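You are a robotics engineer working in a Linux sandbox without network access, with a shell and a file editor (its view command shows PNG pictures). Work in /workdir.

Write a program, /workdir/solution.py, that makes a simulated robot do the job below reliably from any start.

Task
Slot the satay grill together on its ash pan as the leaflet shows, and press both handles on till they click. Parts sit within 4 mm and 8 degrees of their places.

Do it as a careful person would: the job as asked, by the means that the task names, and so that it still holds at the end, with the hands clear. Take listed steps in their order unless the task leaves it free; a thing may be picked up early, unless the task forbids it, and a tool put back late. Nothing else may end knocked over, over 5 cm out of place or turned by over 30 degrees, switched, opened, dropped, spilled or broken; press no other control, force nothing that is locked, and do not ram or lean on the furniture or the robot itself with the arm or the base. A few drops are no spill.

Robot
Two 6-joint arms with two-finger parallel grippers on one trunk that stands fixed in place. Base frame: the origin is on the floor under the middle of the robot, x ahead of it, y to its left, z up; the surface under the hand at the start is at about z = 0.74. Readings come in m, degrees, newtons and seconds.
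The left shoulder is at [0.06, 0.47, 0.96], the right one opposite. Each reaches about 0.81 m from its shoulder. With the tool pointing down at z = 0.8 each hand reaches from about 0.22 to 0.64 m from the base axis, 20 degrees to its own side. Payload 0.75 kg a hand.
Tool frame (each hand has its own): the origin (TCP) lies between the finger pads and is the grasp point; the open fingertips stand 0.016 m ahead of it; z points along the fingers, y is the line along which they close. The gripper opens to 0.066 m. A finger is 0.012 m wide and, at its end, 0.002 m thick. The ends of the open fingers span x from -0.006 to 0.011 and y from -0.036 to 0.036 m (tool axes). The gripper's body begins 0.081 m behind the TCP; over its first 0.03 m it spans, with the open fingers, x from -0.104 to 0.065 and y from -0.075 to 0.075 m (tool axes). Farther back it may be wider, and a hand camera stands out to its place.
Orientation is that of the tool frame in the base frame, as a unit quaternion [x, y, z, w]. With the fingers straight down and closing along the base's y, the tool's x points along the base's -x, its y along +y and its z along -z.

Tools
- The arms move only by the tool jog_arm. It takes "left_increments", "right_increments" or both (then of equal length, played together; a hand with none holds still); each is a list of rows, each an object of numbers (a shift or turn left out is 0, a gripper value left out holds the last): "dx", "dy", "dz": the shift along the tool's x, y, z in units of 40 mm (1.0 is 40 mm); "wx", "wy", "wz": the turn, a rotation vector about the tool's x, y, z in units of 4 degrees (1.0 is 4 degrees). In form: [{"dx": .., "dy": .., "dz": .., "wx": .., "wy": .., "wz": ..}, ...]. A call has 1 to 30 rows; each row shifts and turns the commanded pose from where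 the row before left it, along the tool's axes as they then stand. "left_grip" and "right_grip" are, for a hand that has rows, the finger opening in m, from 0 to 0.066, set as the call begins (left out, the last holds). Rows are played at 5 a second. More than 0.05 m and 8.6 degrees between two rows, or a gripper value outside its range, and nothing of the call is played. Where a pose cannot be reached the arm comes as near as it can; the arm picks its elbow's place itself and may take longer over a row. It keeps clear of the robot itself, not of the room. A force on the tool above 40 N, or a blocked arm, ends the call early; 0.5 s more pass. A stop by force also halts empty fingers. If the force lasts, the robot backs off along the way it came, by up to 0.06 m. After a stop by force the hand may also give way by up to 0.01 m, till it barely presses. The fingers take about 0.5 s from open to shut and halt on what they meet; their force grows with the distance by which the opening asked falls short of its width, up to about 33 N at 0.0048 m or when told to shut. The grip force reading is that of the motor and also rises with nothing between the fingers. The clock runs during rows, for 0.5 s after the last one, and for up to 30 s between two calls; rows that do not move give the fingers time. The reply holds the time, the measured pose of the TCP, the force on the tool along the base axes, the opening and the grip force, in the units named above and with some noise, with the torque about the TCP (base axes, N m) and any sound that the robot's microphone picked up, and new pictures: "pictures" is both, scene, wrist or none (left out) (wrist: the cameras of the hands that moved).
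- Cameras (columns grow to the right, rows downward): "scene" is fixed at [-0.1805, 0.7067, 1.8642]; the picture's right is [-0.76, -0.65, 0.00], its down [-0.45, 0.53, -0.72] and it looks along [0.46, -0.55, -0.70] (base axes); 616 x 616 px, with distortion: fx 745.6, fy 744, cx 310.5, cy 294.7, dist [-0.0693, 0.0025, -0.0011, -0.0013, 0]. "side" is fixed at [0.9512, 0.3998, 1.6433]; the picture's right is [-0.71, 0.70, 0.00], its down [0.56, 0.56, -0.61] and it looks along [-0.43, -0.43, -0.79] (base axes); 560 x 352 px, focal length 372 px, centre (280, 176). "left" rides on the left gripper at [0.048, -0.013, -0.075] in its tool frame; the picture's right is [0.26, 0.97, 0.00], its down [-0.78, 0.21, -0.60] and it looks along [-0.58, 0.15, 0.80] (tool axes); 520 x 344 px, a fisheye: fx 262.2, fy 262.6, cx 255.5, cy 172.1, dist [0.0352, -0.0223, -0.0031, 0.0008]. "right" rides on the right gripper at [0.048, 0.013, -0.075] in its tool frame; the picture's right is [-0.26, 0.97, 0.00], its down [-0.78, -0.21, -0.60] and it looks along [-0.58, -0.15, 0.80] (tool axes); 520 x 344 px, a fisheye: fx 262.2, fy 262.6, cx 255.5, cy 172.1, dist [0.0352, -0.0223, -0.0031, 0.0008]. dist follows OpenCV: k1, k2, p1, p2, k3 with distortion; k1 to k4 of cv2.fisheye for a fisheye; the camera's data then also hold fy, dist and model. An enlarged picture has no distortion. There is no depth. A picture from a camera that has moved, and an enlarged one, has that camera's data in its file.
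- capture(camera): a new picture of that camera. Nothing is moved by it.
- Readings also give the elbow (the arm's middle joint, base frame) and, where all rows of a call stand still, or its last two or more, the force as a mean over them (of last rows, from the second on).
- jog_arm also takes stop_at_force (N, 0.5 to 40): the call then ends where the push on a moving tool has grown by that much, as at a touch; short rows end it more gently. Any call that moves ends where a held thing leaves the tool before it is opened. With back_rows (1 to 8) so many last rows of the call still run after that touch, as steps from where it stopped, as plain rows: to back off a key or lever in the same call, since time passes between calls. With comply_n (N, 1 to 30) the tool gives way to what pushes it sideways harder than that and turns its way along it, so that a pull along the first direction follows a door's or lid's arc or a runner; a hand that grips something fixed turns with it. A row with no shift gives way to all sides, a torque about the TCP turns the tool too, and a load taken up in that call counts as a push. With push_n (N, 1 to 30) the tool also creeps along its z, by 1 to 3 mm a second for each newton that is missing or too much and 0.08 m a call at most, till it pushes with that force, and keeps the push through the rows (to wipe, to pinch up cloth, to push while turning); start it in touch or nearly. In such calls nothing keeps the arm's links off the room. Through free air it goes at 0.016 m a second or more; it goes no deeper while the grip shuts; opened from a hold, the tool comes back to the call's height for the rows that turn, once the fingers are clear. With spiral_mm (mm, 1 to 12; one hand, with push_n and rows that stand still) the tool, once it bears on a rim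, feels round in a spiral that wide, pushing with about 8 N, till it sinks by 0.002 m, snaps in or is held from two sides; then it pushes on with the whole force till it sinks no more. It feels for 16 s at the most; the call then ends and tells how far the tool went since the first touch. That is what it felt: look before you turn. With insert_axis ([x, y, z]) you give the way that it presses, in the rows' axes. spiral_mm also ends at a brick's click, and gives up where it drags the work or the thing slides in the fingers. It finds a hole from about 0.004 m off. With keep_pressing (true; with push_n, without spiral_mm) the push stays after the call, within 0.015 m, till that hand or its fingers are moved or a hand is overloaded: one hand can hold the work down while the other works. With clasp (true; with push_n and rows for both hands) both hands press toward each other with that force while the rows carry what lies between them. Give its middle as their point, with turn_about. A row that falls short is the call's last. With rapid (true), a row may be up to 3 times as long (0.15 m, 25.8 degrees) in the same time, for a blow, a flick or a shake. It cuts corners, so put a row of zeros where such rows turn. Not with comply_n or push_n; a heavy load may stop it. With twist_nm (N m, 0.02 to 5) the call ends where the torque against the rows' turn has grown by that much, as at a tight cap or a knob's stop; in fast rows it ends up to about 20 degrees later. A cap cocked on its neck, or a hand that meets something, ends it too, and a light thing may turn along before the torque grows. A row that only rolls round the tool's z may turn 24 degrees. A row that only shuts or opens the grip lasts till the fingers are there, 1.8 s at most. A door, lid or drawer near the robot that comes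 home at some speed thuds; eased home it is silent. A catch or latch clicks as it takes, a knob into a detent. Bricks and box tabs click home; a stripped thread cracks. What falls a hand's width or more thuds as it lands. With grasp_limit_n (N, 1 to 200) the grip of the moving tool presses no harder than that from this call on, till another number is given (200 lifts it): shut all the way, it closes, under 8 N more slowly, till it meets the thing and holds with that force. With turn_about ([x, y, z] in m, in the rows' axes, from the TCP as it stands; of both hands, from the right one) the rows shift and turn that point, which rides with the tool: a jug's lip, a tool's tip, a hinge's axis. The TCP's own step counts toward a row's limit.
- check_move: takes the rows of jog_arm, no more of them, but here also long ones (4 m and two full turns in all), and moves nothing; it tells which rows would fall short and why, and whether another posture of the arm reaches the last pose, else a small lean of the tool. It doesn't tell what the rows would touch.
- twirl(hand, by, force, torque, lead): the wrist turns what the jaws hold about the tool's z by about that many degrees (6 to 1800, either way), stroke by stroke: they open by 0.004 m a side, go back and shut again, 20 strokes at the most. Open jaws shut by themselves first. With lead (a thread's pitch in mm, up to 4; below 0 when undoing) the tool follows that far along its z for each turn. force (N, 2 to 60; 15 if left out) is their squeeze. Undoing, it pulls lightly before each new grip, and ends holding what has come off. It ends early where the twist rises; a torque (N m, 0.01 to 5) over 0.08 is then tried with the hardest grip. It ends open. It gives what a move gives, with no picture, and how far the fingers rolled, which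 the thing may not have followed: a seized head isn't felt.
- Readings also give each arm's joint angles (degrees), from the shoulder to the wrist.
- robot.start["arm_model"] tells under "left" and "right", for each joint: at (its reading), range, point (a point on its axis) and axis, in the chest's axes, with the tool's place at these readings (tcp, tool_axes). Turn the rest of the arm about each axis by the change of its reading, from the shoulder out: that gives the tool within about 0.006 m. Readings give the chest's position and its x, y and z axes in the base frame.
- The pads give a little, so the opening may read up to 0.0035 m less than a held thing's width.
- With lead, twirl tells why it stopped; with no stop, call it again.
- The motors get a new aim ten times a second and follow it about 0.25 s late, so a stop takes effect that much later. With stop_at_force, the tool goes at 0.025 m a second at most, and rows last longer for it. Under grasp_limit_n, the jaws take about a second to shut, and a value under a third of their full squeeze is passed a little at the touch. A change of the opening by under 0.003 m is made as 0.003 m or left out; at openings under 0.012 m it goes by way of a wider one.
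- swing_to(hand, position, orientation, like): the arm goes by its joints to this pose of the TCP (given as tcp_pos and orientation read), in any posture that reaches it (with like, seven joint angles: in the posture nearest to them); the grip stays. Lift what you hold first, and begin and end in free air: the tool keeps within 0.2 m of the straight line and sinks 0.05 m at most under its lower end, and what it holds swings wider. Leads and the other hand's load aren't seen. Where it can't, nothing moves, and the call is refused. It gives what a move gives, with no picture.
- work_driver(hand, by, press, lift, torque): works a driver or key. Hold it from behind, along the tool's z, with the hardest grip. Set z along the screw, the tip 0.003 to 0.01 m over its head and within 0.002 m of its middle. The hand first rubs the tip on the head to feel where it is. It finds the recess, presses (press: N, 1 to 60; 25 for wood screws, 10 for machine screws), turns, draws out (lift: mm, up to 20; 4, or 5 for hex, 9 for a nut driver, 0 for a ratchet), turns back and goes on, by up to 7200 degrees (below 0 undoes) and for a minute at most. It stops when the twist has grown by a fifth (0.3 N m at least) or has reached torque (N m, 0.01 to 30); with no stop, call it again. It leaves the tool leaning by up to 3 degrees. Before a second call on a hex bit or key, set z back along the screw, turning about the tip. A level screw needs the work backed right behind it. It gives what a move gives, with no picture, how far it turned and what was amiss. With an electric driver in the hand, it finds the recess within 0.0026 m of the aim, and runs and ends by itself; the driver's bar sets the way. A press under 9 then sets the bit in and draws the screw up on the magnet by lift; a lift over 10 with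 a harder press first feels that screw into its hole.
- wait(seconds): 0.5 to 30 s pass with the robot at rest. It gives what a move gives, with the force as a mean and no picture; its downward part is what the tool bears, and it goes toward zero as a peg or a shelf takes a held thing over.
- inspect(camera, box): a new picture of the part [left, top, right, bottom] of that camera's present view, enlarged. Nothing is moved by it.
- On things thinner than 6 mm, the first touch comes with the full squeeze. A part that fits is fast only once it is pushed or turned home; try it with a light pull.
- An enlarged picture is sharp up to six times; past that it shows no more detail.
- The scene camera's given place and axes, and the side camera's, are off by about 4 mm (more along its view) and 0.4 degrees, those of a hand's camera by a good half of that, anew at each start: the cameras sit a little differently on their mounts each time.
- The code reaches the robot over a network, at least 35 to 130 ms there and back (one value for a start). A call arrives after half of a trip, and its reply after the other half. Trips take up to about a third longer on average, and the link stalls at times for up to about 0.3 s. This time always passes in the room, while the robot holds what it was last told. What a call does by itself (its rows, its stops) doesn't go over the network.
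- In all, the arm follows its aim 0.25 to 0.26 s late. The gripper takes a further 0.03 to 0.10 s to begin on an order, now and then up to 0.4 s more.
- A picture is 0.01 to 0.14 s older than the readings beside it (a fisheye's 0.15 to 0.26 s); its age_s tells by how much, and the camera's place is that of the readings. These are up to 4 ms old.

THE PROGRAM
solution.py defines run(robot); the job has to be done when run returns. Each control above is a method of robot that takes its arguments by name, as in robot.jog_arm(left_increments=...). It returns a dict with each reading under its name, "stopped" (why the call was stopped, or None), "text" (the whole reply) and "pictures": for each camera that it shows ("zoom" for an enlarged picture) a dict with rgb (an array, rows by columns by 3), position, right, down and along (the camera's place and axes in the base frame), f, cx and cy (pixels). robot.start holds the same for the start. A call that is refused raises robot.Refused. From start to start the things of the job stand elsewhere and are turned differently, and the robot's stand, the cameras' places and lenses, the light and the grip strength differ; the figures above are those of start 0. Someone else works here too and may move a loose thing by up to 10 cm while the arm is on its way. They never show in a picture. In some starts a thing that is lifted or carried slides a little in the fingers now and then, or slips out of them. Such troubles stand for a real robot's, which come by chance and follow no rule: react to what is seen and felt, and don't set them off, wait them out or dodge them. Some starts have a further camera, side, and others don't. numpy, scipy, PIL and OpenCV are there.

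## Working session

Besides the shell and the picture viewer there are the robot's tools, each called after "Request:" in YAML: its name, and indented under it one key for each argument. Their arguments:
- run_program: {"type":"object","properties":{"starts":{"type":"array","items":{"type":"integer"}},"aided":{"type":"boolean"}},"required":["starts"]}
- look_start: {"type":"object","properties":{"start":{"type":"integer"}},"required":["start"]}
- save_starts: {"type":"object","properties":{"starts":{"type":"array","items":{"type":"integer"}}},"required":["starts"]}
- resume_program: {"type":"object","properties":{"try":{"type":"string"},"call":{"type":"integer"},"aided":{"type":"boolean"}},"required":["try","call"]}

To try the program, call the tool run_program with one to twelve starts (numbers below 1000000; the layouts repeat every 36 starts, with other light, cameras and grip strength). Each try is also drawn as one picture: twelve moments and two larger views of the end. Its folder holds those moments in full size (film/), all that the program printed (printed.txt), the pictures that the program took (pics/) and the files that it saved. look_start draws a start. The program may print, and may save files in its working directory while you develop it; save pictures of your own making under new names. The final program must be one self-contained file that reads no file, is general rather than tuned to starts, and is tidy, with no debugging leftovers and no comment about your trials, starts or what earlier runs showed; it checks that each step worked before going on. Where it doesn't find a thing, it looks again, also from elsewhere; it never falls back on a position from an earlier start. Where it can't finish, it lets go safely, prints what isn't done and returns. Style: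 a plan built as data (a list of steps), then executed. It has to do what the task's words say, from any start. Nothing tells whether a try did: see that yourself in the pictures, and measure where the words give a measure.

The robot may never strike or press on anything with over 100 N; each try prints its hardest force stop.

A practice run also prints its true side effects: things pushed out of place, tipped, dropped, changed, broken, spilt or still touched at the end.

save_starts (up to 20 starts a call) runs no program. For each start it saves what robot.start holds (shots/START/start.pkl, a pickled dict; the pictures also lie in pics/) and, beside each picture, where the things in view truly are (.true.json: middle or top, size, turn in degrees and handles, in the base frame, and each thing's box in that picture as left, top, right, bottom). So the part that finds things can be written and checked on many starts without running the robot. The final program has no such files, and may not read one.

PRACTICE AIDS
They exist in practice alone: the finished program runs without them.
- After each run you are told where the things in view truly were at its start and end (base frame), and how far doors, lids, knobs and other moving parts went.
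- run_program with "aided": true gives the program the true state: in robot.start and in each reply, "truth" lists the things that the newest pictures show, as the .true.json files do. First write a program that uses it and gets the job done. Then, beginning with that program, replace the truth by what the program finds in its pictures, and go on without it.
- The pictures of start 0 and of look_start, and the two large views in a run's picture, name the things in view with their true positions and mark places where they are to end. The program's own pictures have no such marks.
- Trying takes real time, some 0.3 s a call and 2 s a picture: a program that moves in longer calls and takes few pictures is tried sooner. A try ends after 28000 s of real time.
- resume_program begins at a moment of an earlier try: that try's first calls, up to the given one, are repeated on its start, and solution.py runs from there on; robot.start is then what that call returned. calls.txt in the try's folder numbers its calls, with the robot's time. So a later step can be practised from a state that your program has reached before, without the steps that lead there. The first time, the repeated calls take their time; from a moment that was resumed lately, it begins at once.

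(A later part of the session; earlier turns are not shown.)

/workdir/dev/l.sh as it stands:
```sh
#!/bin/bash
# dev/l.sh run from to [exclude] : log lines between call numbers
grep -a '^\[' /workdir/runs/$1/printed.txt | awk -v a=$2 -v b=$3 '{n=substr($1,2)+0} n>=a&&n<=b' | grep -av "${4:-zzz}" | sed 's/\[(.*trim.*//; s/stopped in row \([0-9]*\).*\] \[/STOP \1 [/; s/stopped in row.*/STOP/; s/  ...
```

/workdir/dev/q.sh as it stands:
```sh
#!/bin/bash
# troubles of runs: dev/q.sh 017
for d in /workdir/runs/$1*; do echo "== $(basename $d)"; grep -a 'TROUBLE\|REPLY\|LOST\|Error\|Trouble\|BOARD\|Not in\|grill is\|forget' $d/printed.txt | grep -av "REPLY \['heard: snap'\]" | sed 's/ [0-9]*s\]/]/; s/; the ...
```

Request:
run_program:
  starts: [16,48,50,53,42,75,76,58,57,43,46,54]

```text
start 16: the program ran to its end; ended at 1184 s after 812 calls; force stops 0; side effects: none; picture: runs/025_start16/film.png
truly, at the start (base frame, m): end plate middle [0.44, 0.18, 0.802], turned -90.0 degrees; end plate middle [0.44, 0.32, 0.802], turned -90.0 degrees; dividing plate middle [0.44, 0.25, 0.781], turned -90.0 degrees; side plate middle [0.622, 0.265, 0.784], turned -90.0 degrees; side plate middle [0.562, 0.265, 0.784], turned -90.0 degrees; charcoal grate middle [0.619, -0.244, 0.773], turned 129.0 degrees; charcoal grate middle [0.639, -0.434, 0.769], turned -129.0 degrees; grill bar middle [0.444, -0.193, 0.754], turned -90.0 degrees; grill bar middle [0.421, -0.279, 0.754], turned 87.0 degrees; grill bar middle [0.336, -0.423, 0.751], turned -35.0 degrees; grill bar middle [0.444, -0.307, 0.754], turned -90.0 degrees; grill bar middle [0.536, -0.435, 0.754], turned 164.0 degrees; wooden handle middle [0.467, -0.373, 0.762], turned 151.0 degrees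; wooden handle middle [0.485, -0.238, 0.762], turned -87.0 degrees; grill kitting board middle [0.51, -0.025, 0.753], turned -90.0 degrees; ash pan middle [0.525, -0.025, 0.76], turned -90.0 degrees
truly, at the end (base frame, m): end plate middle [0.525, -0.125, 0.808], turned 90.0 degrees; end plate middle [0.524, 0.075, 0.808], turned -90.0 degrees; dividing plate middle [0.525, -0.025, 0.787], turned 90.0 degrees; side plate middle [0.478, -0.025, 0.806], turned -90.0 degrees; side plate middle [0.572, -0.025, 0.806], turned -90.0 degrees; charcoal grate middle [0.526, 0.024, 0.779], turned 90.0 degrees; charcoal grate middle [0.524, -0.076, 0.779], turned -90.0 degrees; grill bar middle [0.525, 0.011, 0.839], turned -89.0 degrees; grill bar middle [0.524, -0.062, 0.839], turned -90.0 degrees; grill bar middle [0.525, 0.046, 0.839], turned -90.0 degrees; grill bar middle [0.525, -0.097, 0.839], turned -90.0 degrees; grill bar middle [0.525, -0.025, 0.839], turned 178.0 degrees; wooden handle middle [0.525, -0.125, 0.856], turned -90.0 degrees; wooden handle middle [0.524, 0.075, 0.856], turned 90.0 degrees

start 48: the program ran to its end; ended at 1641 s after 990 calls; force stops 0; side effects: none; picture: runs/025_start48/film.png
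truly, at the start (base frame, m): end plate middle [0.44, 0.18, 0.802], turned -90.0 degrees; end plate middle [0.44, 0.32, 0.802], turned -90.0 degrees; dividing plate middle [0.44, 0.25, 0.781], turned -90.0 degrees; side plate middle [0.622, 0.265, 0.784], turned -90.0 degrees; side plate middle [0.562, 0.265, 0.784], turned -90.0 degrees; charcoal grate middle [0.598, -0.24, 0.773], turned -90.0 degrees; charcoal grate middle [0.57, -0.356, 0.773], turned -4.0 degrees; grill bar middle [0.444, -0.193, 0.754], turned -90.0 degrees; grill bar middle [0.444, -0.231, 0.754], turned -90.0 degrees; grill bar middle [0.444, -0.269, 0.754], turned -90.0 degrees; grill bar middle [0.34, -0.282, 0.75], turned -12.0 degrees; grill bar middle [0.358, -0.447, 0.754], turned 169.0 degrees; wooden handle middle [0.573, -0.462, 0.76], turned 126.0 degrees; wooden handle middle [0.418, -0.425, 0.762], turned 35.0 degrees; grill kitting board middle [0.51, -0.025, 0.753], turned -90.0 degrees; ash pan middle [0.525, -0.025, 0.76], turned -90.0 degrees
truly, at the end (base frame, m): end plate middle [0.525, -0.125, 0.808], turned 90.0 degrees; end plate middle [0.526, 0.075, 0.808], turned 90.0 degrees; dividing plate middle [0.526, -0.025, 0.787], turned 90.0 degrees; side plate middle [0.478, -0.025, 0.806], turned -90.0 degrees; side plate middle [0.573, -0.025, 0.806], turned -90.0 degrees; charcoal grate middle [0.525, 0.024, 0.779], turned -90.0 degrees; charcoal grate middle [0.524, -0.077, 0.779], turned -90.0 degrees; grill bar middle [0.526, -0.062, 0.839], turned -90.0 degrees; grill bar middle [0.526, 0.047, 0.839], turned 90.0 degrees; grill bar middle [0.526, -0.025, 0.839], turned 90.0 degrees; grill bar middle [0.525, -0.098, 0.839], turned -90.0 degrees; grill bar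 middle [0.524, 0.011, 0.839], turned 90.0 degrees; wooden handle middle [0.526, 0.075, 0.856], turned -90.0 degrees; wooden handle middle [0.525, -0.126, 0.856], turned -90.0 degrees

start 50: the program did not end by itself; ended at 207 s after 150 calls; force stops 0; side effects: none; picture: runs/025_start50/film.png
truly, at the start (base frame, m): end plate middle [0.44, 0.18, 0.802], turned -90.0 degrees; end plate middle [0.44, 0.32, 0.802], turned -90.0 degrees; dividing plate middle [0.44, 0.25, 0.781], turned -90.0 degrees; side plate middle [0.622, 0.265, 0.784], turned -90.0 degrees; side plate middle [0.562, 0.265, 0.784], turned -90.0 degrees; charcoal grate middle [0.598, -0.24, 0.773], turned -90.0 degrees; charcoal grate middle [0.598, -0.37, 0.773], turned -90.0 degrees; grill bar middle [0.444, -0.193, 0.754], turned -90.0 degrees; grill bar middle [0.341, -0.336, 0.751], turned 15.0 degrees; grill bar middle [0.595, -0.166, 0.754], turned 92.0 degrees; grill bar middle [0.426, -0.238, 0.754], turned 88.0 degrees; grill bar middle [0.534, -0.276, 0.754], turned -2.0 degrees; wooden handle middle [0.511, -0.393, 0.762], turned 25.0 degrees; wooden handle middle [0.666, -0.427, 0.762], turned 0.0 degrees; grill kitting board middle [0.51, -0.025, 0.753], turned -90.0 degrees; ash pan middle [0.525, -0.025, 0.76], turned -90.0 degrees
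truly, at the end (base frame, m): end plate middle [0.44, 0.18, 0.802], turned -90.0 degrees; end plate middle [0.44, 0.32, 0.802], turned -90.0 degrees; dividing plate middle [0.44, 0.25, 0.781], turned -90.0 degrees; side plate middle [0.622, 0.265, 0.784], turned -90.0 degrees; side plate middle [0.562, 0.265, 0.784], turned -90.0 degrees; charcoal grate middle [0.619, -0.262, 0.773], turned -91.0 degrees; charcoal grate middle [0.598, -0.37, 0.773], turned -90.0 degrees; grill bar middle [0.444, -0.193, 0.754], turned -90.0 degrees; grill bar middle [0.341, -0.336, 0.751], turned 15.0 degrees; grill bar middle [0.595, -0.166, 0.754], turned 92.0 degrees; grill bar middle [0.426, -0.238, 0.754], turned 88.0 degrees; grill bar middle [0.534, -0.276, 0.754], turned -2.0 degrees; wooden handle middle [0.511, -0.393, 0.762], turned 25.0 degrees; wooden handle middle [0.666, -0.427, 0.762], turned 0.0 degrees; ash pan middle [0.525, -0.025, 0.76], turned -90.0 degrees; grill kitting board middle [0.51, -0.025, 0.753], turned -90.0 degrees
unt bar 0.75 [0] 39 0.36 [ 648.66 -102.08  870.44]
[82 215s]   hunt bar 0.75 [0] 44 0.32 [ 653.25 -129.96  850.84]
[82 215s]   hunt bar 0.74 [20] 43 0.53 [ 597.2  -186.65  808.87]
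[82 215s] aim right 2.2637585586629965 1 [-0.02 -0.03  0.21]
[83 222s] travel right 10 err [-0.12 -0.27  0.04 -0.41  0.3   0.22]
[85 224s]   closer [24] 56 0.41 [ 596.65 -185.75  807.84]
[85 224s]   hunt bar 0.73 [0] 53 0.3 [ 658.29 -142.06  850.16]
[85 225s]   hunt bar 0.71 [0] 47 0.34 [ 666.42 -111.38  868.41]
[85 225s]   hunt bar 0.68 [0] 44 0.25 [ 674.88 -154.4   839.73]
[85 226s] aim right 3.6059810013228892 31 [0.04 0.   0.21]
[86 230s] travel right 21 err [ 0.08  0.39 -0.25  0.2   0.16  0.29]
[88 232s] aim right 3.6164812605099215 31 [-0.03  0.02  0.21]
[89 235s] travel right 16 err [ 0.05  0.21 -0.6   0.34  0.2  -0.06]
[91 237s] aim right 3.0272509389422355 31 [-0.03  0.02  0.21]
[92 239s] travel right 11 err [-0.11  0.   -0.15  0.33  0.07 -0.48]
[94 240s] aim right 4.307663368122482 31 [-0.08  0.06  0.19]
[95 242s] travel right 9 err [-0.04  0.1  -0.34  0.55 -0.03 -0.34]
[97 244s] aim right 2.9781580629266937 31 [-0.03  0.02  0.21]
[98 246s] travel right 11 err [ 0.11  0.36 -0.46 -0.22  0.33 -0.18]
[100 248s] aim right 4.695645998745781 31 [-0.04  0.    0.21]
[101 251s] travel right 15 err [ 0.01 -0.04 -0.12 -0.19  0.13  0.17]
[103 252s] aim left 2.979459299911981 31 [0.03 0.02 0.21]
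[104 254s] travel left 11 err [ 0.09 -0.34  0.38 -0.18 -0.36 -0.1 ]
[106 256s] aim left 4.435493445858401 31 [-0.04  0.03  0.28]
[107 258s] travel left 10 err [ 0.01 -0.03  0.12  0.24  0.07 -0.42]
[109 260s] aim left 4.304746558181007 31 [ 0.02 -0.03  0.21]
[110 263s] travel left 13 err [-0.15  0.1   0.24  0.3  -0.29 -0.45]
[112 264s] aim left 3.111736165741807 31 [-0.05 -0.02  0.28]
[113 267s] travel left 9 err [-0.11  0.03 -0.34  0.03  0.5   0.11]
[115 268s] aim left 3.555900235952405 31 [ 0.02 -0.03  0.21]
[116 271s] travel left 10 err [ 0.15  0.41 -0.05  0.22 -0.25 -0.5 ]
[118 273s] aim left 3.994159202413414 31 [-0.05  0.02  0.28]
[119 275s] travel left 9 err [-0.07 -0.15  0.15  0.05  0.07 -0.13]
[122 278s] travel left 9 err [-0.11 -0.09  0.04  0.02 -0.28  0.02]
[123 281s] travel right 13 err [ 0.17  0.2   0.04 -0.14 -0.07  0.29]
[147 307s]   hunt grate 0.88 [267] 177 0.7 [ 615.58 -254.99  773.5 ]
[147 307s] aim right 2.2700794598001943 1 [-0.03 -0.01  0.21]
[148 316s] travel right 10 err [ 0.18  0.02 -0.11 -0.13 -0.1   0.33]
[150 319s]   closer [306] 195 0.73 [ 615.58 -254.94  773.5 ]

start 53: the program ran to its end; ended at 1075 s after 695 calls; force stops 0; side effects: none; picture: runs/025_start53/film.png
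truly, at the start (base frame, m): end plate middle [0.44, 0.18, 0.802], turned -90.0 degrees; end plate middle [0.44, 0.32, 0.802], turned -90.0 degrees; dividing plate middle [0.44, 0.25, 0.781], turned -90.0 degrees; side plate middle [0.622, 0.265, 0.784], turned -90.0 degrees; side plate middle [0.562, 0.265, 0.784], turned -90.0 degrees; charcoal grate middle [0.598, -0.24, 0.773], turned -90.0 degrees; charcoal grate middle [0.598, -0.37, 0.773], turned -90.0 degrees; grill bar middle [0.444, -0.193, 0.754], turned -90.0 degrees; grill bar middle [0.341, -0.256, 0.751], turned -23.0 degrees; grill bar middle [0.444, -0.269, 0.754], turned -90.0 degrees; grill bar middle [0.576, -0.458, 0.753], turned 72.0 degrees; grill bar middle [0.444, -0.345, 0.754], turned -90.0 degrees; wooden handle middle [0.366, -0.467, 0.759], turned -52.0 degrees; wooden handle middle [0.316, -0.375, 0.751], turned -178.0 degrees; grill kitting board middle [0.51, -0.025, 0.753], turned -90.0 degrees; ash pan middle [0.525, -0.025, 0.76], turned -90.0 degrees
truly, at the end (base frame, m): end plate middle [0.525, -0.125, 0.808], turned 90.0 degrees; end plate middle [0.525, 0.076, 0.808], turned 90.0 degrees; dividing plate middle [0.525, -0.025, 0.787], turned -90.0 degrees; side plate middle [0.478, -0.025, 0.806], turned -90.0 degrees; side plate middle [0.572, -0.025, 0.806], turned -90.0 degrees; charcoal grate middle [0.526, 0.024, 0.779], turned -90.0 degrees; charcoal grate middle [0.525, -0.076, 0.779], turned -90.0 degrees; grill bar middle [0.528, 0.047, 0.839], turned 90.0 degrees; grill bar middle [0.526, -0.06, 0.839], turned 90.0 degrees; grill bar middle [0.526, -0.025, 0.839], turned 90.0 degrees; grill bar middle [0.526, -0.097, 0.839], turned 90.0 degrees; grill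 bar middle [0.526, 0.012, 0.839], turned -90.0 degrees; wooden handle middle [0.525, -0.125, 0.856], turned 90.0 degrees; wooden handle middle [0.525, 0.076, 0.856], turned 91.0 degrees

start 42: the program ran to its end; ended at 1322 s after 789 calls; force stops 0; side effects: none; picture: runs/025_start42/film.png
truly, at the start (base frame, m): end plate middle [0.49, 0.18, 0.802], turned -90.0 degrees; end plate middle [0.49, 0.32, 0.802], turned -90.0 degrees; dividing plate middle [0.49, 0.25, 0.781], turned -90.0 degrees; side plate middle [0.672, 0.265, 0.784], turned -90.0 degrees; side plate middle [0.612, 0.265, 0.784], turned -90.0 degrees; charcoal grate middle [0.648, -0.24, 0.773], turned -90.0 degrees; charcoal grate middle [0.721, -0.434, 0.769], turned -119.0 degrees; grill bar middle [0.528, -0.258, 0.754], turned -95.0 degrees; grill bar middle [0.494, -0.231, 0.754], turned -90.0 degrees; grill bar middle [0.381, -0.257, 0.744], turned -8.0 degrees; grill bar middle [0.494, -0.307, 0.754], turned -90.0 degrees; grill bar middle [0.494, -0.345, 0.754], turned -90.0 degrees; wooden handle middle [0.524, -0.468, 0.759], turned -147.0 degrees; wooden handle middle [0.603, -0.368, 0.762], turned 164.0 degrees; grill kitting board middle [0.56, -0.025, 0.753], turned -90.0 degrees; ash pan middle [0.575, -0.025, 0.76], turned -90.0 degrees
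truly, at the end (base frame, m): end plate middle [0.53, 0.074, 0.808], turned -86.0 degrees; end plate middle [0.546, -0.125, 0.808], turned -86.0 degrees; dividing plate middle [0.538, -0.026, 0.787], turned 94.0 degrees; side plate middle [0.491, -0.029, 0.806], turned -85.0 degrees; side plate middle [0.585, -0.022, 0.806], turned -85.0 degrees; charcoal grate middle [0.541, -0.076, 0.779], turned -86.0 degrees; charcoal grate middle [0.532, 0.023, 0.779], turned -86.0 degrees; grill bar middle [0.532, 0.046, 0.839], turned -85.0 degrees; grill bar middle [0.54, -0.062, 0.839], turned -86.0 degrees; grill bar middle [0.544, -0.097, 0.839], turned 62.0 degrees; grill bar middle [0.535, 0.011, 0.839], turned -86.0 degrees; grill bar middle [0.537, -0.025, 0.839], turned 94.0 degrees; wooden handle middle [0.53, 0.074, 0.856], turned -85.0 degrees; wooden handle middle [0.546, -0.126, 0.856], turned 94.0 degrees

start 75: the program ran to its end; ended at 1140 s after 723 calls; force stops 0; side effects: none; picture: runs/025_start75/film.png
truly, at the start (base frame, m): end plate middle [0.49, 0.18, 0.802], turned -90.0 degrees; end plate middle [0.49, 0.32, 0.802], turned -90.0 degrees; dividing plate middle [0.49, 0.25, 0.781], turned -90.0 degrees; side plate middle [0.672, 0.265, 0.784], turned -90.0 degrees; side plate middle [0.612, 0.265, 0.784], turned -90.0 degrees; charcoal grate middle [0.614, -0.24, 0.773], turned -114.0 degrees; charcoal grate middle [0.686, -0.397, 0.773], turned -73.0 degrees; grill bar middle [0.456, -0.19, 0.754], turned 36.0 degrees; grill bar middle [0.719, -0.201, 0.754], turned -3.0 degrees; grill bar middle [0.476, -0.28, 0.754], turned -88.0 degrees; grill bar middle [0.447, -0.305, 0.754], turned 89.0 degrees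; grill bar middle [0.494, -0.345, 0.754], turned -90.0 degrees; wooden handle middle [0.56, -0.423, 0.762], turned 110.0 degrees; wooden handle middle [0.458, -0.469, 0.759], turned -30.0 degrees; ash pan middle [0.575, -0.025, 0.76], turned -90.0 degrees; grill kitting board middle [0.56, -0.025, 0.753], turned -90.0 degrees
truly, at the end (base frame, m): end plate middle [0.531, 0.073, 0.808], turned -85.0 degrees; end plate middle [0.547, -0.126, 0.808], turned -85.0 degrees; dividing plate middle [0.539, -0.026, 0.787], turned 95.0 degrees; side plate middle [0.492, -0.03, 0.806], turned -85.0 degrees; side plate middle [0.586, -0.023, 0.806], turned -85.0 degrees; charcoal grate middle [0.542, -0.076, 0.779], turned -85.0 degrees; charcoal grate middle [0.535, 0.023, 0.779], turned -85.0 degrees; grill bar middle [0.536, 0.01, 0.839], turned 95.0 degrees; grill bar middle [0.546, -0.098, 0.839], turned -85.0 degrees; grill bar middle [0.534, 0.045, 0.839], turned -85.0 degrees; grill bar middle [0.544, -0.062, 0.839], turned -86.0 degrees; grill bar middle [0.538, -0.026, 0.839], turned 94.0 degrees; wooden handle middle [0.547, -0.125, 0.856], turned 94.0 degrees; wooden handle middle [0.531, 0.073, 0.856], turned 96.0 degrees

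start 76: the program ran to its end; ended at 1205 s after 752 calls; force stops 0; side effects: none; picture: runs/025_start76/film.png
truly, at the start (base frame, m): end plate middle [0.49, 0.18, 0.802], turned -90.0 degrees; end plate middle [0.49, 0.32, 0.802], turned -90.0 degrees; dividing plate middle [0.49, 0.25, 0.781], turned -90.0 degrees; side plate middle [0.672, 0.265, 0.784], turned -90.0 degrees; side plate middle [0.612, 0.265, 0.784], turned -90.0 degrees; charcoal grate middle [0.679, -0.257, 0.773], turned -172.0 degrees; charcoal grate middle [0.648, -0.37, 0.773], turned -90.0 degrees; grill bar middle [0.627, -0.465, 0.751], turned -72.0 degrees; grill bar middle [0.436, -0.184, 0.754], turned 26.0 degrees; grill bar middle [0.494, -0.269, 0.754], turned -90.0 degrees; grill bar middle [0.494, -0.307, 0.754], turned -90.0 degrees; grill bar middle [0.458, -0.347, 0.754], turned 104.0 degrees; wooden handle middle [0.517, -0.437, 0.762], turned -26.0 degrees; wooden handle middle [0.443, -0.468, 0.759], turned 179.0 degrees; grill kitting board middle [0.56, -0.025, 0.753], turned -90.0 degrees; ash pan middle [0.575, -0.025, 0.76], turned -90.0 degrees
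truly, at the end (base frame, m): end plate middle [0.545, 0.075, 0.808], turned -87.0 degrees; end plate middle [0.555, -0.125, 0.808], turned -87.0 degrees; dividing plate middle [0.55, -0.025, 0.787], turned 93.0 degrees; side plate middle [0.503, -0.028, 0.806], turned -87.0 degrees; side plate middle [0.597, -0.023, 0.806], turned -87.0 degrees; charcoal grate middle [0.554, -0.074, 0.779], turned -87.0 degrees; charcoal grate middle [0.548, 0.024, 0.779], turned -87.0 degrees; grill bar middle [0.554, -0.097, 0.839], turned -87.0 degrees; grill bar middle [0.553, -0.062, 0.839], turned -87.0 degrees; grill bar middle [0.547, 0.046, 0.839], turned -87.0 degrees; grill bar middle [0.548, 0.01, 0.839], turned -87.0 degrees; grill bar middle [0.552, -0.025, 0.839], turned -87.0 degrees; wooden handle middle [0.555, -0.125, 0.856], turned -87.0 degrees; wooden handle middle [0.545, 0.075, 0.856], turned -87.0 degrees

start 58: the program ran to its end; ended at 1363 s after 833 calls; force stops 0; side effects: none; picture: runs/025_start58/film.png
truly, at the start (base frame, m): end plate middle [0.49, 0.13, 0.802], turned -90.0 degrees; end plate middle [0.49, 0.27, 0.802], turned -90.0 degrees; dividing plate middle [0.49, 0.2, 0.781], turned -90.0 degrees; side plate middle [0.672, 0.215, 0.784], turned -90.0 degrees; side plate middle [0.612, 0.215, 0.784], turned -90.0 degrees; charcoal grate middle [0.648, -0.29, 0.773], turned -90.0 degrees; charcoal grate middle [0.669, -0.467, 0.773], turned -37.0 degrees; grill bar middle [0.494, -0.243, 0.754], turned -90.0 degrees; grill bar middle [0.425, -0.5, 0.754], turned -170.0 degrees; grill bar middle [0.507, -0.318, 0.754], turned 73.0 degrees; grill bar middle [0.519, -0.478, 0.754], turned -109.0 degrees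; grill bar middle [0.494, -0.395, 0.754], turned -90.0 degrees; wooden handle middle [0.403, -0.284, 0.762], turned 8.0 degrees; wooden handle middle [0.616, -0.37, 0.762], turned 73.0 degrees; ash pan middle [0.575, -0.075, 0.76], turned -90.0 degrees; grill kitting board middle [0.56, -0.075, 0.753], turned -90.0 degrees
truly, at the end (base frame, m): end plate middle [0.53, 0.025, 0.808], turned -85.0 degrees; end plate middle [0.545, -0.174, 0.808], turned 95.0 degrees; dividing plate middle [0.538, -0.075, 0.787], turned 95.0 degrees; side plate middle [0.49, -0.079, 0.806], turned -85.0 degrees; side plate middle [0.585, -0.071, 0.806], turned -85.0 degrees; charcoal grate middle [0.533, -0.025, 0.779], turned 95.0 degrees; charcoal grate middle [0.541, -0.125, 0.779], turned 94.0 degrees; grill bar middle [0.542, -0.147, 0.839], turned -85.0 degrees; grill bar middle [0.535, -0.039, 0.839], turned -85.0 degrees; grill bar middle [0.531, -0.003, 0.839], turned 95.0 degrees; grill bar middle [0.54, -0.111, 0.839], turned 95.0 degrees; grill bar middle [0.537, -0.075, 0.839], turned 95.0 degrees; wooden handle middle [0.545, -0.175, 0.856], turned -85.0 degrees; wooden handle middle [0.53, 0.025, 0.856], turned 94.0 degrees

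start 57: the program ran to its end; ended at 932 s after 654 calls; force stops 0; side effects: none; picture: runs/025_start57/film.png
truly, at the start (base frame, m): end plate middle [0.44, 0.13, 0.802], turned -90.0 degrees; end plate middle [0.44, 0.27, 0.802], turned -90.0 degrees; dividing plate middle [0.44, 0.2, 0.781], turned -90.0 degrees; side plate middle [0.622, 0.215, 0.784], turned -90.0 degrees; side plate middle [0.562, 0.215, 0.784], turned -90.0 degrees; charcoal grate middle [0.625, -0.266, 0.773], turned -170.0 degrees; charcoal grate middle [0.603, -0.489, 0.773], turned -91.0 degrees; grill bar middle [0.4, -0.275, 0.754], turned -12.0 degrees; grill bar middle [0.632, -0.401, 0.754], turned 73.0 degrees; grill bar middle [0.421, -0.434, 0.754], turned 152.0 degrees; grill bar middle [0.444, -0.357, 0.754], turned -90.0 degrees; grill bar middle [0.549, -0.275, 0.754], turned 179.0 degrees; wooden handle middle [0.501, -0.45, 0.762], turned -112.0 degrees; wooden handle middle [0.336, -0.46, 0.759], turned 130.0 degrees; grill kitting board middle [0.51, -0.075, 0.753], turned -90.0 degrees; ash pan middle [0.525, -0.075, 0.76], turned -90.0 degrees
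truly, at the end (base frame, m): end plate middle [0.526, 0.025, 0.808], turned -90.0 degrees; end plate middle [0.525, -0.175, 0.808], turned -90.0 degrees; dividing plate middle [0.525, -0.075, 0.787], turned 90.0 degrees; side plate middle [0.478, -0.075, 0.806], turned -90.0 degrees; side plate middle [0.572, -0.075, 0.806], turned -90.0 degrees; charcoal grate middle [0.525, -0.026, 0.779], turned -91.0 degrees; charcoal grate middle [0.525, -0.125, 0.779], turned 90.0 degrees; grill bar middle [0.526, -0.039, 0.839], turned -90.0 degrees; grill bar middle [0.525, -0.147, 0.839], turned 90.0 degrees; grill bar middle [0.525, -0.003, 0.839], turned -90.0 degrees; grill bar middle [0.525, -0.111, 0.839], turned 90.0 degrees; grill bar middle [0.525, -0.075, 0.839], turned 90.0 degrees; wooden handle middle [0.525, -0.175, 0.856], turned 89.0 degrees; wooden handle middle [0.526, 0.025, 0.856], turned -91.0 degrees; green work t-shirt middle [0.693, 0.492, 0.784], its own corners (two of the hem, then the upper outer ends) [[0.787, 0.5, 0.743], [0.683, 0.474, 0.742], [0.774, 0.621, 0.752], [0.762, 0.433, 0.741]], the middle of its top edge [0.583, 0.524, 0.745], 12% lying open

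start 43: the program ran to its end; ended at 1208 s after 818 calls; force stops 0; side effects: none; picture: runs/025_start43/film.png
truly, at the start (base frame, m): end plate middle [0.39, 0.13, 0.802], turned -90.0 degrees; end plate middle [0.39, 0.27, 0.802], turned -90.0 degrees; dividing plate middle [0.39, 0.2, 0.781], turned -90.0 degrees; side plate middle [0.572, 0.215, 0.784], turned -90.0 degrees; side plate middle [0.512, 0.215, 0.784], turned -90.0 degrees; charcoal grate middle [0.536, -0.279, 0.773], turned -172.0 degrees; charcoal grate middle [0.589, -0.508, 0.769], turned -32.0 degrees; grill bar middle [0.325, -0.237, 0.754], turned -83.0 degrees; grill bar middle [0.394, -0.281, 0.754], turned -90.0 degrees; grill bar middle [0.384, -0.332, 0.754], turned 87.0 degrees; grill bar middle [0.394, -0.357, 0.754], turned -90.0 degrees; grill bar middle [0.394, -0.395, 0.754], turned -90.0 degrees; wooden handle middle [0.443, -0.51, 0.761], turned 178.0 degrees; wooden handle middle [0.34, -0.458, 0.762], turned 35.0 degrees; grill kitting board middle [0.46, -0.075, 0.753], turned -90.0 degrees; ash pan middle [0.475, -0.075, 0.76], turned -90.0 degrees
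truly, at the end (base frame, m): end plate middle [0.477, 0.026, 0.808], turned 90.0 degrees; end plate middle [0.476, -0.174, 0.808], turned -90.0 degrees; dividing plate middle [0.477, -0.074, 0.787], turned 90.0 degrees; side plate middle [0.43, -0.074, 0.806], turned -90.0 degrees; side plate middle [0.524, -0.074, 0.806], turned -90.0 degrees; charcoal grate middle [0.478, -0.123, 0.779], turned -90.0 degrees; charcoal grate middle [0.477, -0.025, 0.779], turned 90.0 degrees; grill bar middle [0.477, -0.073, 0.839], turned -90.0 degrees; grill bar middle [0.477, -0.001, 0.839], turned 90.0 degrees; grill bar middle [0.477, -0.146, 0.839], turned 90.0 degrees; grill bar middle [0.477, -0.11, 0.839], turned -89.0 degrees; grill bar middle [0.476, -0.037, 0.839], turned 90.0 degrees; wooden handle middle [0.477, 0.026, 0.856], turned -90.0 degrees; wooden handle middle [0.476, -0.174, 0.856], turned -90.0 degrees; green work t-shirt middle [0.643, 0.492, 0.784], its own corners (two of the hem, then the upper outer ends) [[0.737, 0.5, 0.743], [0.633, 0.474, 0.742], [0.724, 0.621, 0.752], [0.712, 0.433, 0.741]], the middle of its top edge [0.533, 0.524, 0.745], 12% lying open

start 46: the program ran to its end; ended at 1070 s after 715 calls; force stops 0; side effects: none; picture: runs/025_start46/film.png
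truly, at the start (base frame, m): end plate middle [0.39, 0.18, 0.802], turned -90.0 degrees; end plate middle [0.39, 0.32, 0.802], turned -90.0 degrees; dividing plate middle [0.39, 0.25, 0.781], turned -90.0 degrees; side plate middle [0.572, 0.265, 0.784], turned -90.0 degrees; side plate middle [0.512, 0.265, 0.784], turned -90.0 degrees; charcoal grate middle [0.548, -0.24, 0.773], turned -90.0 degrees; charcoal grate middle [0.549, -0.466, 0.769], turned -171.0 degrees; grill bar middle [0.288, -0.293, 0.744], turned 178.0 degrees; grill bar middle [0.301, -0.444, 0.754], turned -44.0 degrees; grill bar middle [0.394, -0.269, 0.754], turned -90.0 degrees; grill bar middle [0.396, -0.201, 0.754], turned -96.0 degrees; grill bar middle [0.635, -0.402, 0.744], turned -177.0 degrees; wooden handle middle [0.412, -0.372, 0.762], turned 96.0 degrees; wooden handle middle [0.342, -0.34, 0.762], turned 175.0 degrees; grill kitting board middle [0.46, -0.025, 0.753], turned -90.0 degrees; ash pan middle [0.475, -0.025, 0.76], turned -90.0 degrees
truly, at the end (base frame, m): end plate middle [0.475, 0.075, 0.808], turned 90.0 degrees; end plate middle [0.474, -0.125, 0.808], turned -90.0 degrees; dividing plate middle [0.474, -0.024, 0.787], turned -90.0 degrees; side plate middle [0.522, -0.024, 0.806], turned -90.0 degrees; side plate middle [0.427, -0.025, 0.806], turned -90.0 degrees; charcoal grate middle [0.476, -0.074, 0.779], turned -90.0 degrees; charcoal grate middle [0.476, 0.026, 0.779], turned 90.0 degrees; grill bar middle [0.475, -0.06, 0.839], turned -90.0 degrees; grill bar middle [0.473, 0.011, 0.839], turned 90.0 degrees; grill bar middle [0.475, -0.024, 0.839], turned 90.0 degrees; grill bar middle [0.475, 0.047, 0.839], turned -90.0 degrees; grill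 bar middle [0.474, -0.096, 0.839], turned 90.0 degrees; wooden handle middle [0.475, 0.075, 0.856], turned 90.0 degrees; wooden handle middle [0.474, -0.124, 0.856], turned -88.0 degrees; green work t-shirt middle [0.643, 0.542, 0.784], its own corners (two of the hem, then the upper outer ends) [[0.737, 0.55, 0.743], [0.633, 0.524, 0.742], [0.724, 0.671, 0.752], [0.712, 0.483, 0.741]], the middle of its top edge [0.533, 0.574, 0.745], 12% lying open

start 54: the program ran to its end; ended at 1168 s after 703 calls; force stops 0; side effects: none; picture: runs/025_start54/film.png
truly, at the start (base frame, m): end plate middle [0.44, 0.18, 0.802], turned -90.0 degrees; end plate middle [0.44, 0.32, 0.802], turned -90.0 degrees; dividing plate middle [0.44, 0.25, 0.781], turned -90.0 degrees; side plate middle [0.622, 0.265, 0.784], turned -90.0 degrees; side plate middle [0.562, 0.265, 0.784], turned -90.0 degrees; charcoal grate middle [0.634, -0.225, 0.773], turned -100.0 degrees; charcoal grate middle [0.608, -0.442, 0.773], turned -35.0 degrees; grill bar middle [0.444, -0.193, 0.754], turned -90.0 degrees; grill bar middle [0.482, -0.298, 0.754], turned -92.0 degrees; grill bar middle [0.326, -0.359, 0.744], turned -175.0 degrees; grill bar middle [0.338, -0.17, 0.744], turned -2.0 degrees; grill bar middle [0.378, -0.448, 0.754], turned -90.0 degrees; wooden handle middle [0.523, -0.247, 0.762], turned 124.0 degrees; wooden handle middle [0.399, -0.397, 0.762], turned 101.0 degrees; grill kitting board middle [0.51, -0.025, 0.753], turned -90.0 degrees; ash pan middle [0.525, -0.025, 0.76], turned -90.0 degrees
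truly, at the end (base frame, m): end plate middle [0.525, -0.125, 0.808], turned 90.0 degrees; end plate middle [0.526, 0.075, 0.808], turned 90.0 degrees; dividing plate middle [0.525, -0.025, 0.787], turned -90.0 degrees; side plate middle [0.478, -0.025, 0.806], turned -90.0 degrees; side plate middle [0.573, -0.025, 0.806], turned -90.0 degrees; charcoal grate middle [0.526, 0.026, 0.779], turned -90.0 degrees; charcoal grate middle [0.525, -0.076, 0.779], turned -90.0 degrees; grill bar middle [0.526, 0.047, 0.839], turned 90.0 degrees; grill bar middle [0.524, 0.011, 0.839], turned -90.0 degrees; grill bar middle [0.526, -0.061, 0.839], turned -90.0 degrees; grill bar middle [0.526, -0.097, 0.839], turned -90.0 degrees; grill bar middle [0.527, -0.024, 0.839], turned 90.0 degrees; wooden handle middle [0.526, 0.075, 0.856], turned 90.0 degrees; wooden handle middle [0.525, -0.125, 0.856], turned -90.0 degrees
```

```bash
cd /workdir; grep -a 'hunt\|closer\|forget' runs/025_start50/printed.txt | tr -s ' ' | cut -c1-90; tail -c 300 runs/025_start50/printed.txt; tail -3 runs/025_start50/calls.txt | cut -c1-200; dev/q.sh 025 110; free -m; cat /sys/fs/cgroup/memory.max
```

```text
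[57 101s] hunt grate 0.89 [253] 157 0.75 [ 594.78 -363.34 773.5 ]
[57 104s] hunt grate 0.74 [169] 141 0.57 [ 615.71 -254.93 773.5 ]
[60 113s] closer [207] 160 0.6 [ 615.67 -255.02 773.5 ]
[60 116s] hunt grate 0.45 [44] 131 0.34 [ 616.37 -242.24 769.74]
[60 120s] hunt grate 0.22 [68] 137 0.5 [ 614.05 -258.22 764.37]
[62 125s] closer [99] 157 0.55 [ 614.32 -256.54 762.08]
[62 128s] hunt grate 0.18 [0] 187 0.33 [ 625.21 -223.06 794.93]
[62 142s] hunt handle 0.89 [287] 132 0.97 [ 507.88 -386.3 762.02]
[62 146s] hunt handle 0.88 [29] 104 0.21 [ 608.89 -252.27 762.03]
[62 148s] hunt handle 0.84 [25] 103 0.18 [ 593.6 -248.94 761.01]
[62 150s] hunt handle 0.84 [125] 84 0.78 [ 662.08 -418.59 763.76]
[65 166s] hunt bar 0.9 [48] 110 0.28 [ 605.49 -261.44 753.98]
[65 168s] hunt bar 0.89 [0] 86 0.32 [ 617.92 -253.06 776.13]
[65 170s] hunt bar 0.87 [52] 89 0.35 [ 622.06 -268.76 754.01]
[65 171s] hunt bar 0.86 [174] 91 0.9 [ 591.79 -158.92 753.98]
[65 172s] hunt bar 0.84 [44] 80 0.33 [ 617.73 -281.92 754.03]
[65 173s] hunt bar 0.84 [34] 109 0.32 [ 598.98 -266.81 771.33]
[65 174s] hunt bar 0.86 [249] 109 1.0 [ 440.77 -186.07 753.98]
[65 175s] hunt bar 0.83 [40] 94 0.3 [ 622.66 -233.58 754. ]
[65 175s] hunt bar 0.82 [29] 94 0.35 [ 610.7 -259.49 786.55]
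[65 176s] hunt bar 0.86 [187] 90 0.9 [ 530.78 -269.16 753.98]
[65 177s] hunt bar 0.79 [28] 105 0.31 [ 612.81 -271.97 768.31]
[82 209s] hunt grate 0.6 [0] 79 0.21 [ 646.59 -161.16 846.92]
[82 209s] hunt grate 0.37 [0] 54 0.33 [ 654.14 -113.35 855.87]
[82 210s] hunt grate 0.32 [15] 63 0.27 [ 635.36 -195.25 815.37]
[82 213s] hunt bar 0.78 [0] 39 0.45 [ 647.02 -119.73 865.58]
[82 214s] hunt bar 0.77 [0] 28 0.47 [ 684.73 -121.07 859.94]
[82 214s] hunt bar 0.75 [0] 39 0.36 [ 648.66 -102.08 870.44]
[82 215s] hunt bar 0.75 [0] 44 0.32 [ 653.25 -129.96 850.84]
[82 215s] hunt bar 0.74 [20] 43 0.53 [ 597.2 -186.65 808.87]
[85 224s] closer [24] 56 0.41 [ 596.65 -185.75 807.84]
[85 224s] hunt bar 0.73 [0] 53 0.3 [ 658.29 -142.06 850.16]
[85 225s] hunt bar 0.71 [0] 47 0.34 [ 666.42 -111.38 868.41]
[85 225s] hunt bar 0.68 [0] 44 0.25 [ 674.88 -154.4 839.73]
[147 307s] hunt grate 0.88 [267] 177 0.7 [ 615.58 -254.99 773.5 ]
[150 319s] closer [306] 195 0.73 [ 615.58 -254.94 773.5 ]
 [ 0.17  0.2   0.04 -0.14 -0.07  0.29]
[147 307s]   hunt grate 0.88 [267] 177 0.7 [ 615.58 -254.99  773.5 ]
[147 307s] aim right 2.2700794598001943 1 [-0.03 -0.01  0.21]
[148 316s] travel right 10 err [ 0.18  0.02 -0.11 -0.13 -0.1   0.33]
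[150 319s]   closer [306] 195 0.73 [ 615.58 -254.94  773.5 ]
148 206.1 s jog_arm
149 206.9 s jog_arm
150 206.9 s capture
== 025_start16
 1 [462] REPLY ['stopped in row 5 (right hand): the held thing left the tool
 1 [462] TROUBLE the bar slipped out of the right hand
 1 [469] LOST bar
 1 [709] LOST handle
 1 The grill is together and both handles have clicked.
== 025_start42
 1 [244] BOARD AT [-36.69 -1.44 0. 0.01 0.01 4.56] [101, 148, 608, 610, 609]
 1 [378] LOST grate
 1 [601] LOST bar
 1 The grill is together and both handles have clicked.
== 025_start43
 1 [118] TROUBLE the end plate has slid in the fingers
 1 The grill is together and both handles have clicked.
== 025_start46
 1 [547] REPLY ['stopped in row 6 (right hand): the held thing left the tool
 1 [547] TROUBLE the bar slipped out of the right hand
 1 The grill is together and both handles have clicked.
== 025_start48
 1 [124] TROUBLE the end plate has slid in the fingers
 1 [275] TROUBLE the side plate has slid in the fingers
 1 [347] TROUBLE the far side plate does not go in
 1 [443] TROUBLE the far side plate does not go in
 1 [444] REPLY ['stopped in row 9 (right hand): the arm was blocked
 1 [765] REPLY ['stopped in row 8 (right hand): the held thing left the tool
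 1 [765] TROUBLE the bar slipped out of the right hand
 1 [767] LOST bar
 1 The grill is together and both handles have clicked.
== 025_start50
== 025_start53
 1 [322] LOST grate
 1 [491] LOST bar
 1 The grill is together and both handles have clicked.
== 025_start54
 1 [304] TROUBLE the grate has slid in the fingers
 1 The grill is together and both handles have clicked.
== 025_start57
 1 The grill is together and both handles have clicked.
== 025_start58
 1 [224] BOARD AT [-37.14 -1.06 -0. 0.01 0. 4.6 ] [82, 81, 596, 598, 616]
 1 [316] TROUBLE the far side plate does not go in
 1 [399] REPLY ['stopped in row 8 (left hand): the held thing left the tool
 1 [399] TROUBLE the side plate slipped out of the left hand
 1 The grill is together and both handles have clicked.
== 025_start75
 1 [223] BOARD AT [-36.38 -2.47 0. 0. 0. 4.46] [90, 111, 567, 571, 570]
 1 [539] LOST bar
 1 The grill is together and both handles have clicked.
== 025_start76
 1 [212] BOARD AT [-24.33 -1.27 -0. 0.01 0.01 3. ] [158, 599, 609, 624, 606]
 1 [361] LOST grate
 1 The grill is together and both handles have clicked.
               total        used        free      shared  buff/cache   available
Mem:            3984         381        3495          13         364        3602
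Swap:              0           0           0cat: /sys/fs/cgroup/memory.max: No such file or directory
```

```bash
cd /workdir; dev/l.sh 025_start48 262 400 'travel\|aim\|glide' 120 | sed -E 's/([0-9]\.[0-9])[0-9]/\1/g; s/\[ /[/'
```

```text
[264] see side plate 142 0.8 [-0.2 -0.1 0.0 -0.2 0.0 0.3] 
[265] down 40 [1.6 -4.5 44.9 0.5 -0.5 -0.3] [5.9, 2.4, 3.2]
[267] down 40 [1.1 -4.2 46.7 0.2 -0.3 0.0] [16.2, 7.6, -1.7]
[269] down 40 [4.1 -5.2 47.6 0.0 -0.7 -0.2 ] [8.8, 3.7, 6.2]
[275] see side plate 155 0.8 [-0.3 -0.0 -0.2 -0.0 0.4 -0.3] 
[275] TROUBLE the side plate has slid in the fingers
[276] way directly 8.5 r#4 c8.5 lean57 at(-20,55) w3/31 s562 n4
[282] see side plate 155 0.9 [-0.1 0.0 0.1 0.0 -0.0 0.1] 
[283] line [-0.9 1.6 -1.3 0.3 0.2 -0.0]
[284] line [-0.1 0.1 0.0 0.0 0.1 0.0]
[285] down 53 [0.0 -7. 59.4 -0.1 -0.2 -0.0] [-0.5, -0.3, 4.5]
[286] down 53 [0.6 -6.7 59.3 -0.2 -0.4 0.0] [-3.7, -3.1, 4.9]
[287] down 53 [1.6 -7.3 59.2 -0.4 -0.7 -0.2] [6.1, 2.3, 5.8]
[293] see side plate 147 0.9 [0.0 -0.2 -0.2 -0.1 0.1 -0.1] 
[294] line [0.5 1.0 -1.4 0.1 -0.0 -0.1]
[295] down 53 [-1.2 -2.6 49.5 0.6 0.1 0.1] [-14.2, -7.2, 1.0]
[296] down 40 [3.3 -3.2 44.8 0.5 -0.2 0.1] [-20.4, -9.5, 3.7]
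[298] down 40 [0.9 -3.3 45.0 0.1 -0.0 0.0] [17.4, 8.1, -0.8]
[300] down 40 [5.0 -3.3 45.4 0.2 -0.8 0.3] [14.2, 6.3, 6.2]
[306] see side plate 147 0.8 [-0.1 0.3 -0.2 0.2 0.0 0.0] 
[307] down 40 [2.8 -3.3 46.4 0.5 -0.5 0.2] [4.2, 2.8, 4.9]
[309] down 40 [0.1 -3.6 45.1 0.2 -0.4 -0.2] [15.0, 8.2, -2.5]
[311] down 40 [4.8 -3.9 46.9 -0.2 -0.9 0.1] [-4.9, -2.7, 6.1]
[317] see side plate 155 0.9 [0.2 0.0 -0.1 -0.0 -0.2 0.0] 
[318] line [-2.1 0.7 -1.1 0.2 0.1 -0.0]
[319] line [-0.9 0.4 0.6 0.1 -0.0 0.3]
[320] down 53 [0.1 -6.7 59.3 -0.1 -0.5 0.0] [-2.3, -2.4, 3.8]
[321] down 53 [1.8 -7.7 59.3 -0.2 -0.7 -0.4] [-4.3, -2.2, 5.1]
[322] down 53 [2.7 -5.7 58.9 -0.7 -0.8 0.2] [-1.8, -1.3, 4.8]
[328] see side plate 153 0.8 [-0.9 -0.1 -0.3 -0.1 1. 0.1] 
[329] line [-2.5 1.3 -4.8 0.3 0.2 -0.0]
[330] line [-0.9 -1.5 3.1 -0.2 -0. -0.0]
[331] line [0.8 -0.9 3.1 0.1 -0.0 -0.2]
[332] line [0.2 4.0 -2.7 0.3 -0.0 0.5]
[333] line [-2.6 -2.3 2.1 -0.5 -0.2 -0.4]
[334] down 53 [2.9 -7.0 59.6 -0.4 -0.1 -0.0] [-0.2, -0.2, 4.4]
[335] down 53 [2.9 -7.0 59.9 -0.2 -0.6 -0.0] [-9.0, -4.1, 5.1]
[336] down 53 [4.5 -8.4 60.1 -0.5 -0.9 -0.3 ] [-1.5, -0.3, 6.6]
[342] see side plate 147 0.9 [0.4 0.0 0.1 0.0 -0.4 0.0] 
[343] line [1.1 -0.6 -0.9 0.2 0.0 -0.1]
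[344] down 53 [3.5 -7.8 59.8 -0.2 -0.4 -0.1] [0.2, -0.2, 5.1]
[345] down 53 [3.5 -7.1 59.7 -0.1 -0.5 0.0] [1.2, 0.8, 5.7]
[346] down 53 [3.9 -7.9 59.5 -0.5 -0.8 -0.1] [10.7, 5.8, 6.8]
[347] TROUBLE the far side plate does not go in
[348] way hand_to_hand 16.3 l#0 c0.7 lean50 at(27,56) w3/25 s492 n1 | l#6 c13.1 lean51 at(27,56) w3/31 s581 n48
[358] see side plate 134 0.8 [-0.2 -0.1 -2.1 -0.1 0.2 -0.1 ] 
[363] grasp left side plate 2.8 [0.9 0.5 -0.7 -0.1 0.2 -0.3]
[365] way hand_to_hand 10.1 r#0 c0.1 lean40 at(-36,55) w3/25 s489 n1 | r#4 c7.4 lean40 at(-36,55) w3/31 s571 n36
[373] see side plate 118 0.9 [-0.9 0.1 0.9 0.0 0.2 -0.0] 
[377] grasp right side plate 2.7 [0.8 -0.9 0.6 0.0 -0.0 -0.1]
[379] way directly 6.4 r#4 c6.4 lean40 at(-37,55) w3/31 s570 n1
[388] see side plate 176 0.9 [-2.7 0.3 -2.4 0.2 3.8 -0. ] 
[389] line [-1.8 -0.5 -2.2 0.2 0.1 -0.1]
[390] line [-0.4 0.7 -1.7 0.1 -0.1 0.2]
[391] down 53 [2.2 -4.6 53.0 0.1 -0.3 0.1 ] [0.7, 1.6, 1.3]
[392] down 40 [3. -5.3 48.0 0.2 -0.9 -0.3] [-2.6, -1.8, 6.9]
[393] down 40 [1.2 -5.2 45.6 0.5 -0.7 -0.7] [-4.3, -3.5, 2.3]
[394] down 40 [2.6 -5.5 44.6 0.5 -0.8 -0.8] [6.8, 2.1, 7.0]
[400] see side plate 162 0.9 [-1.2 0.6 -0.7 0.5 1.4 0.3] 
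```

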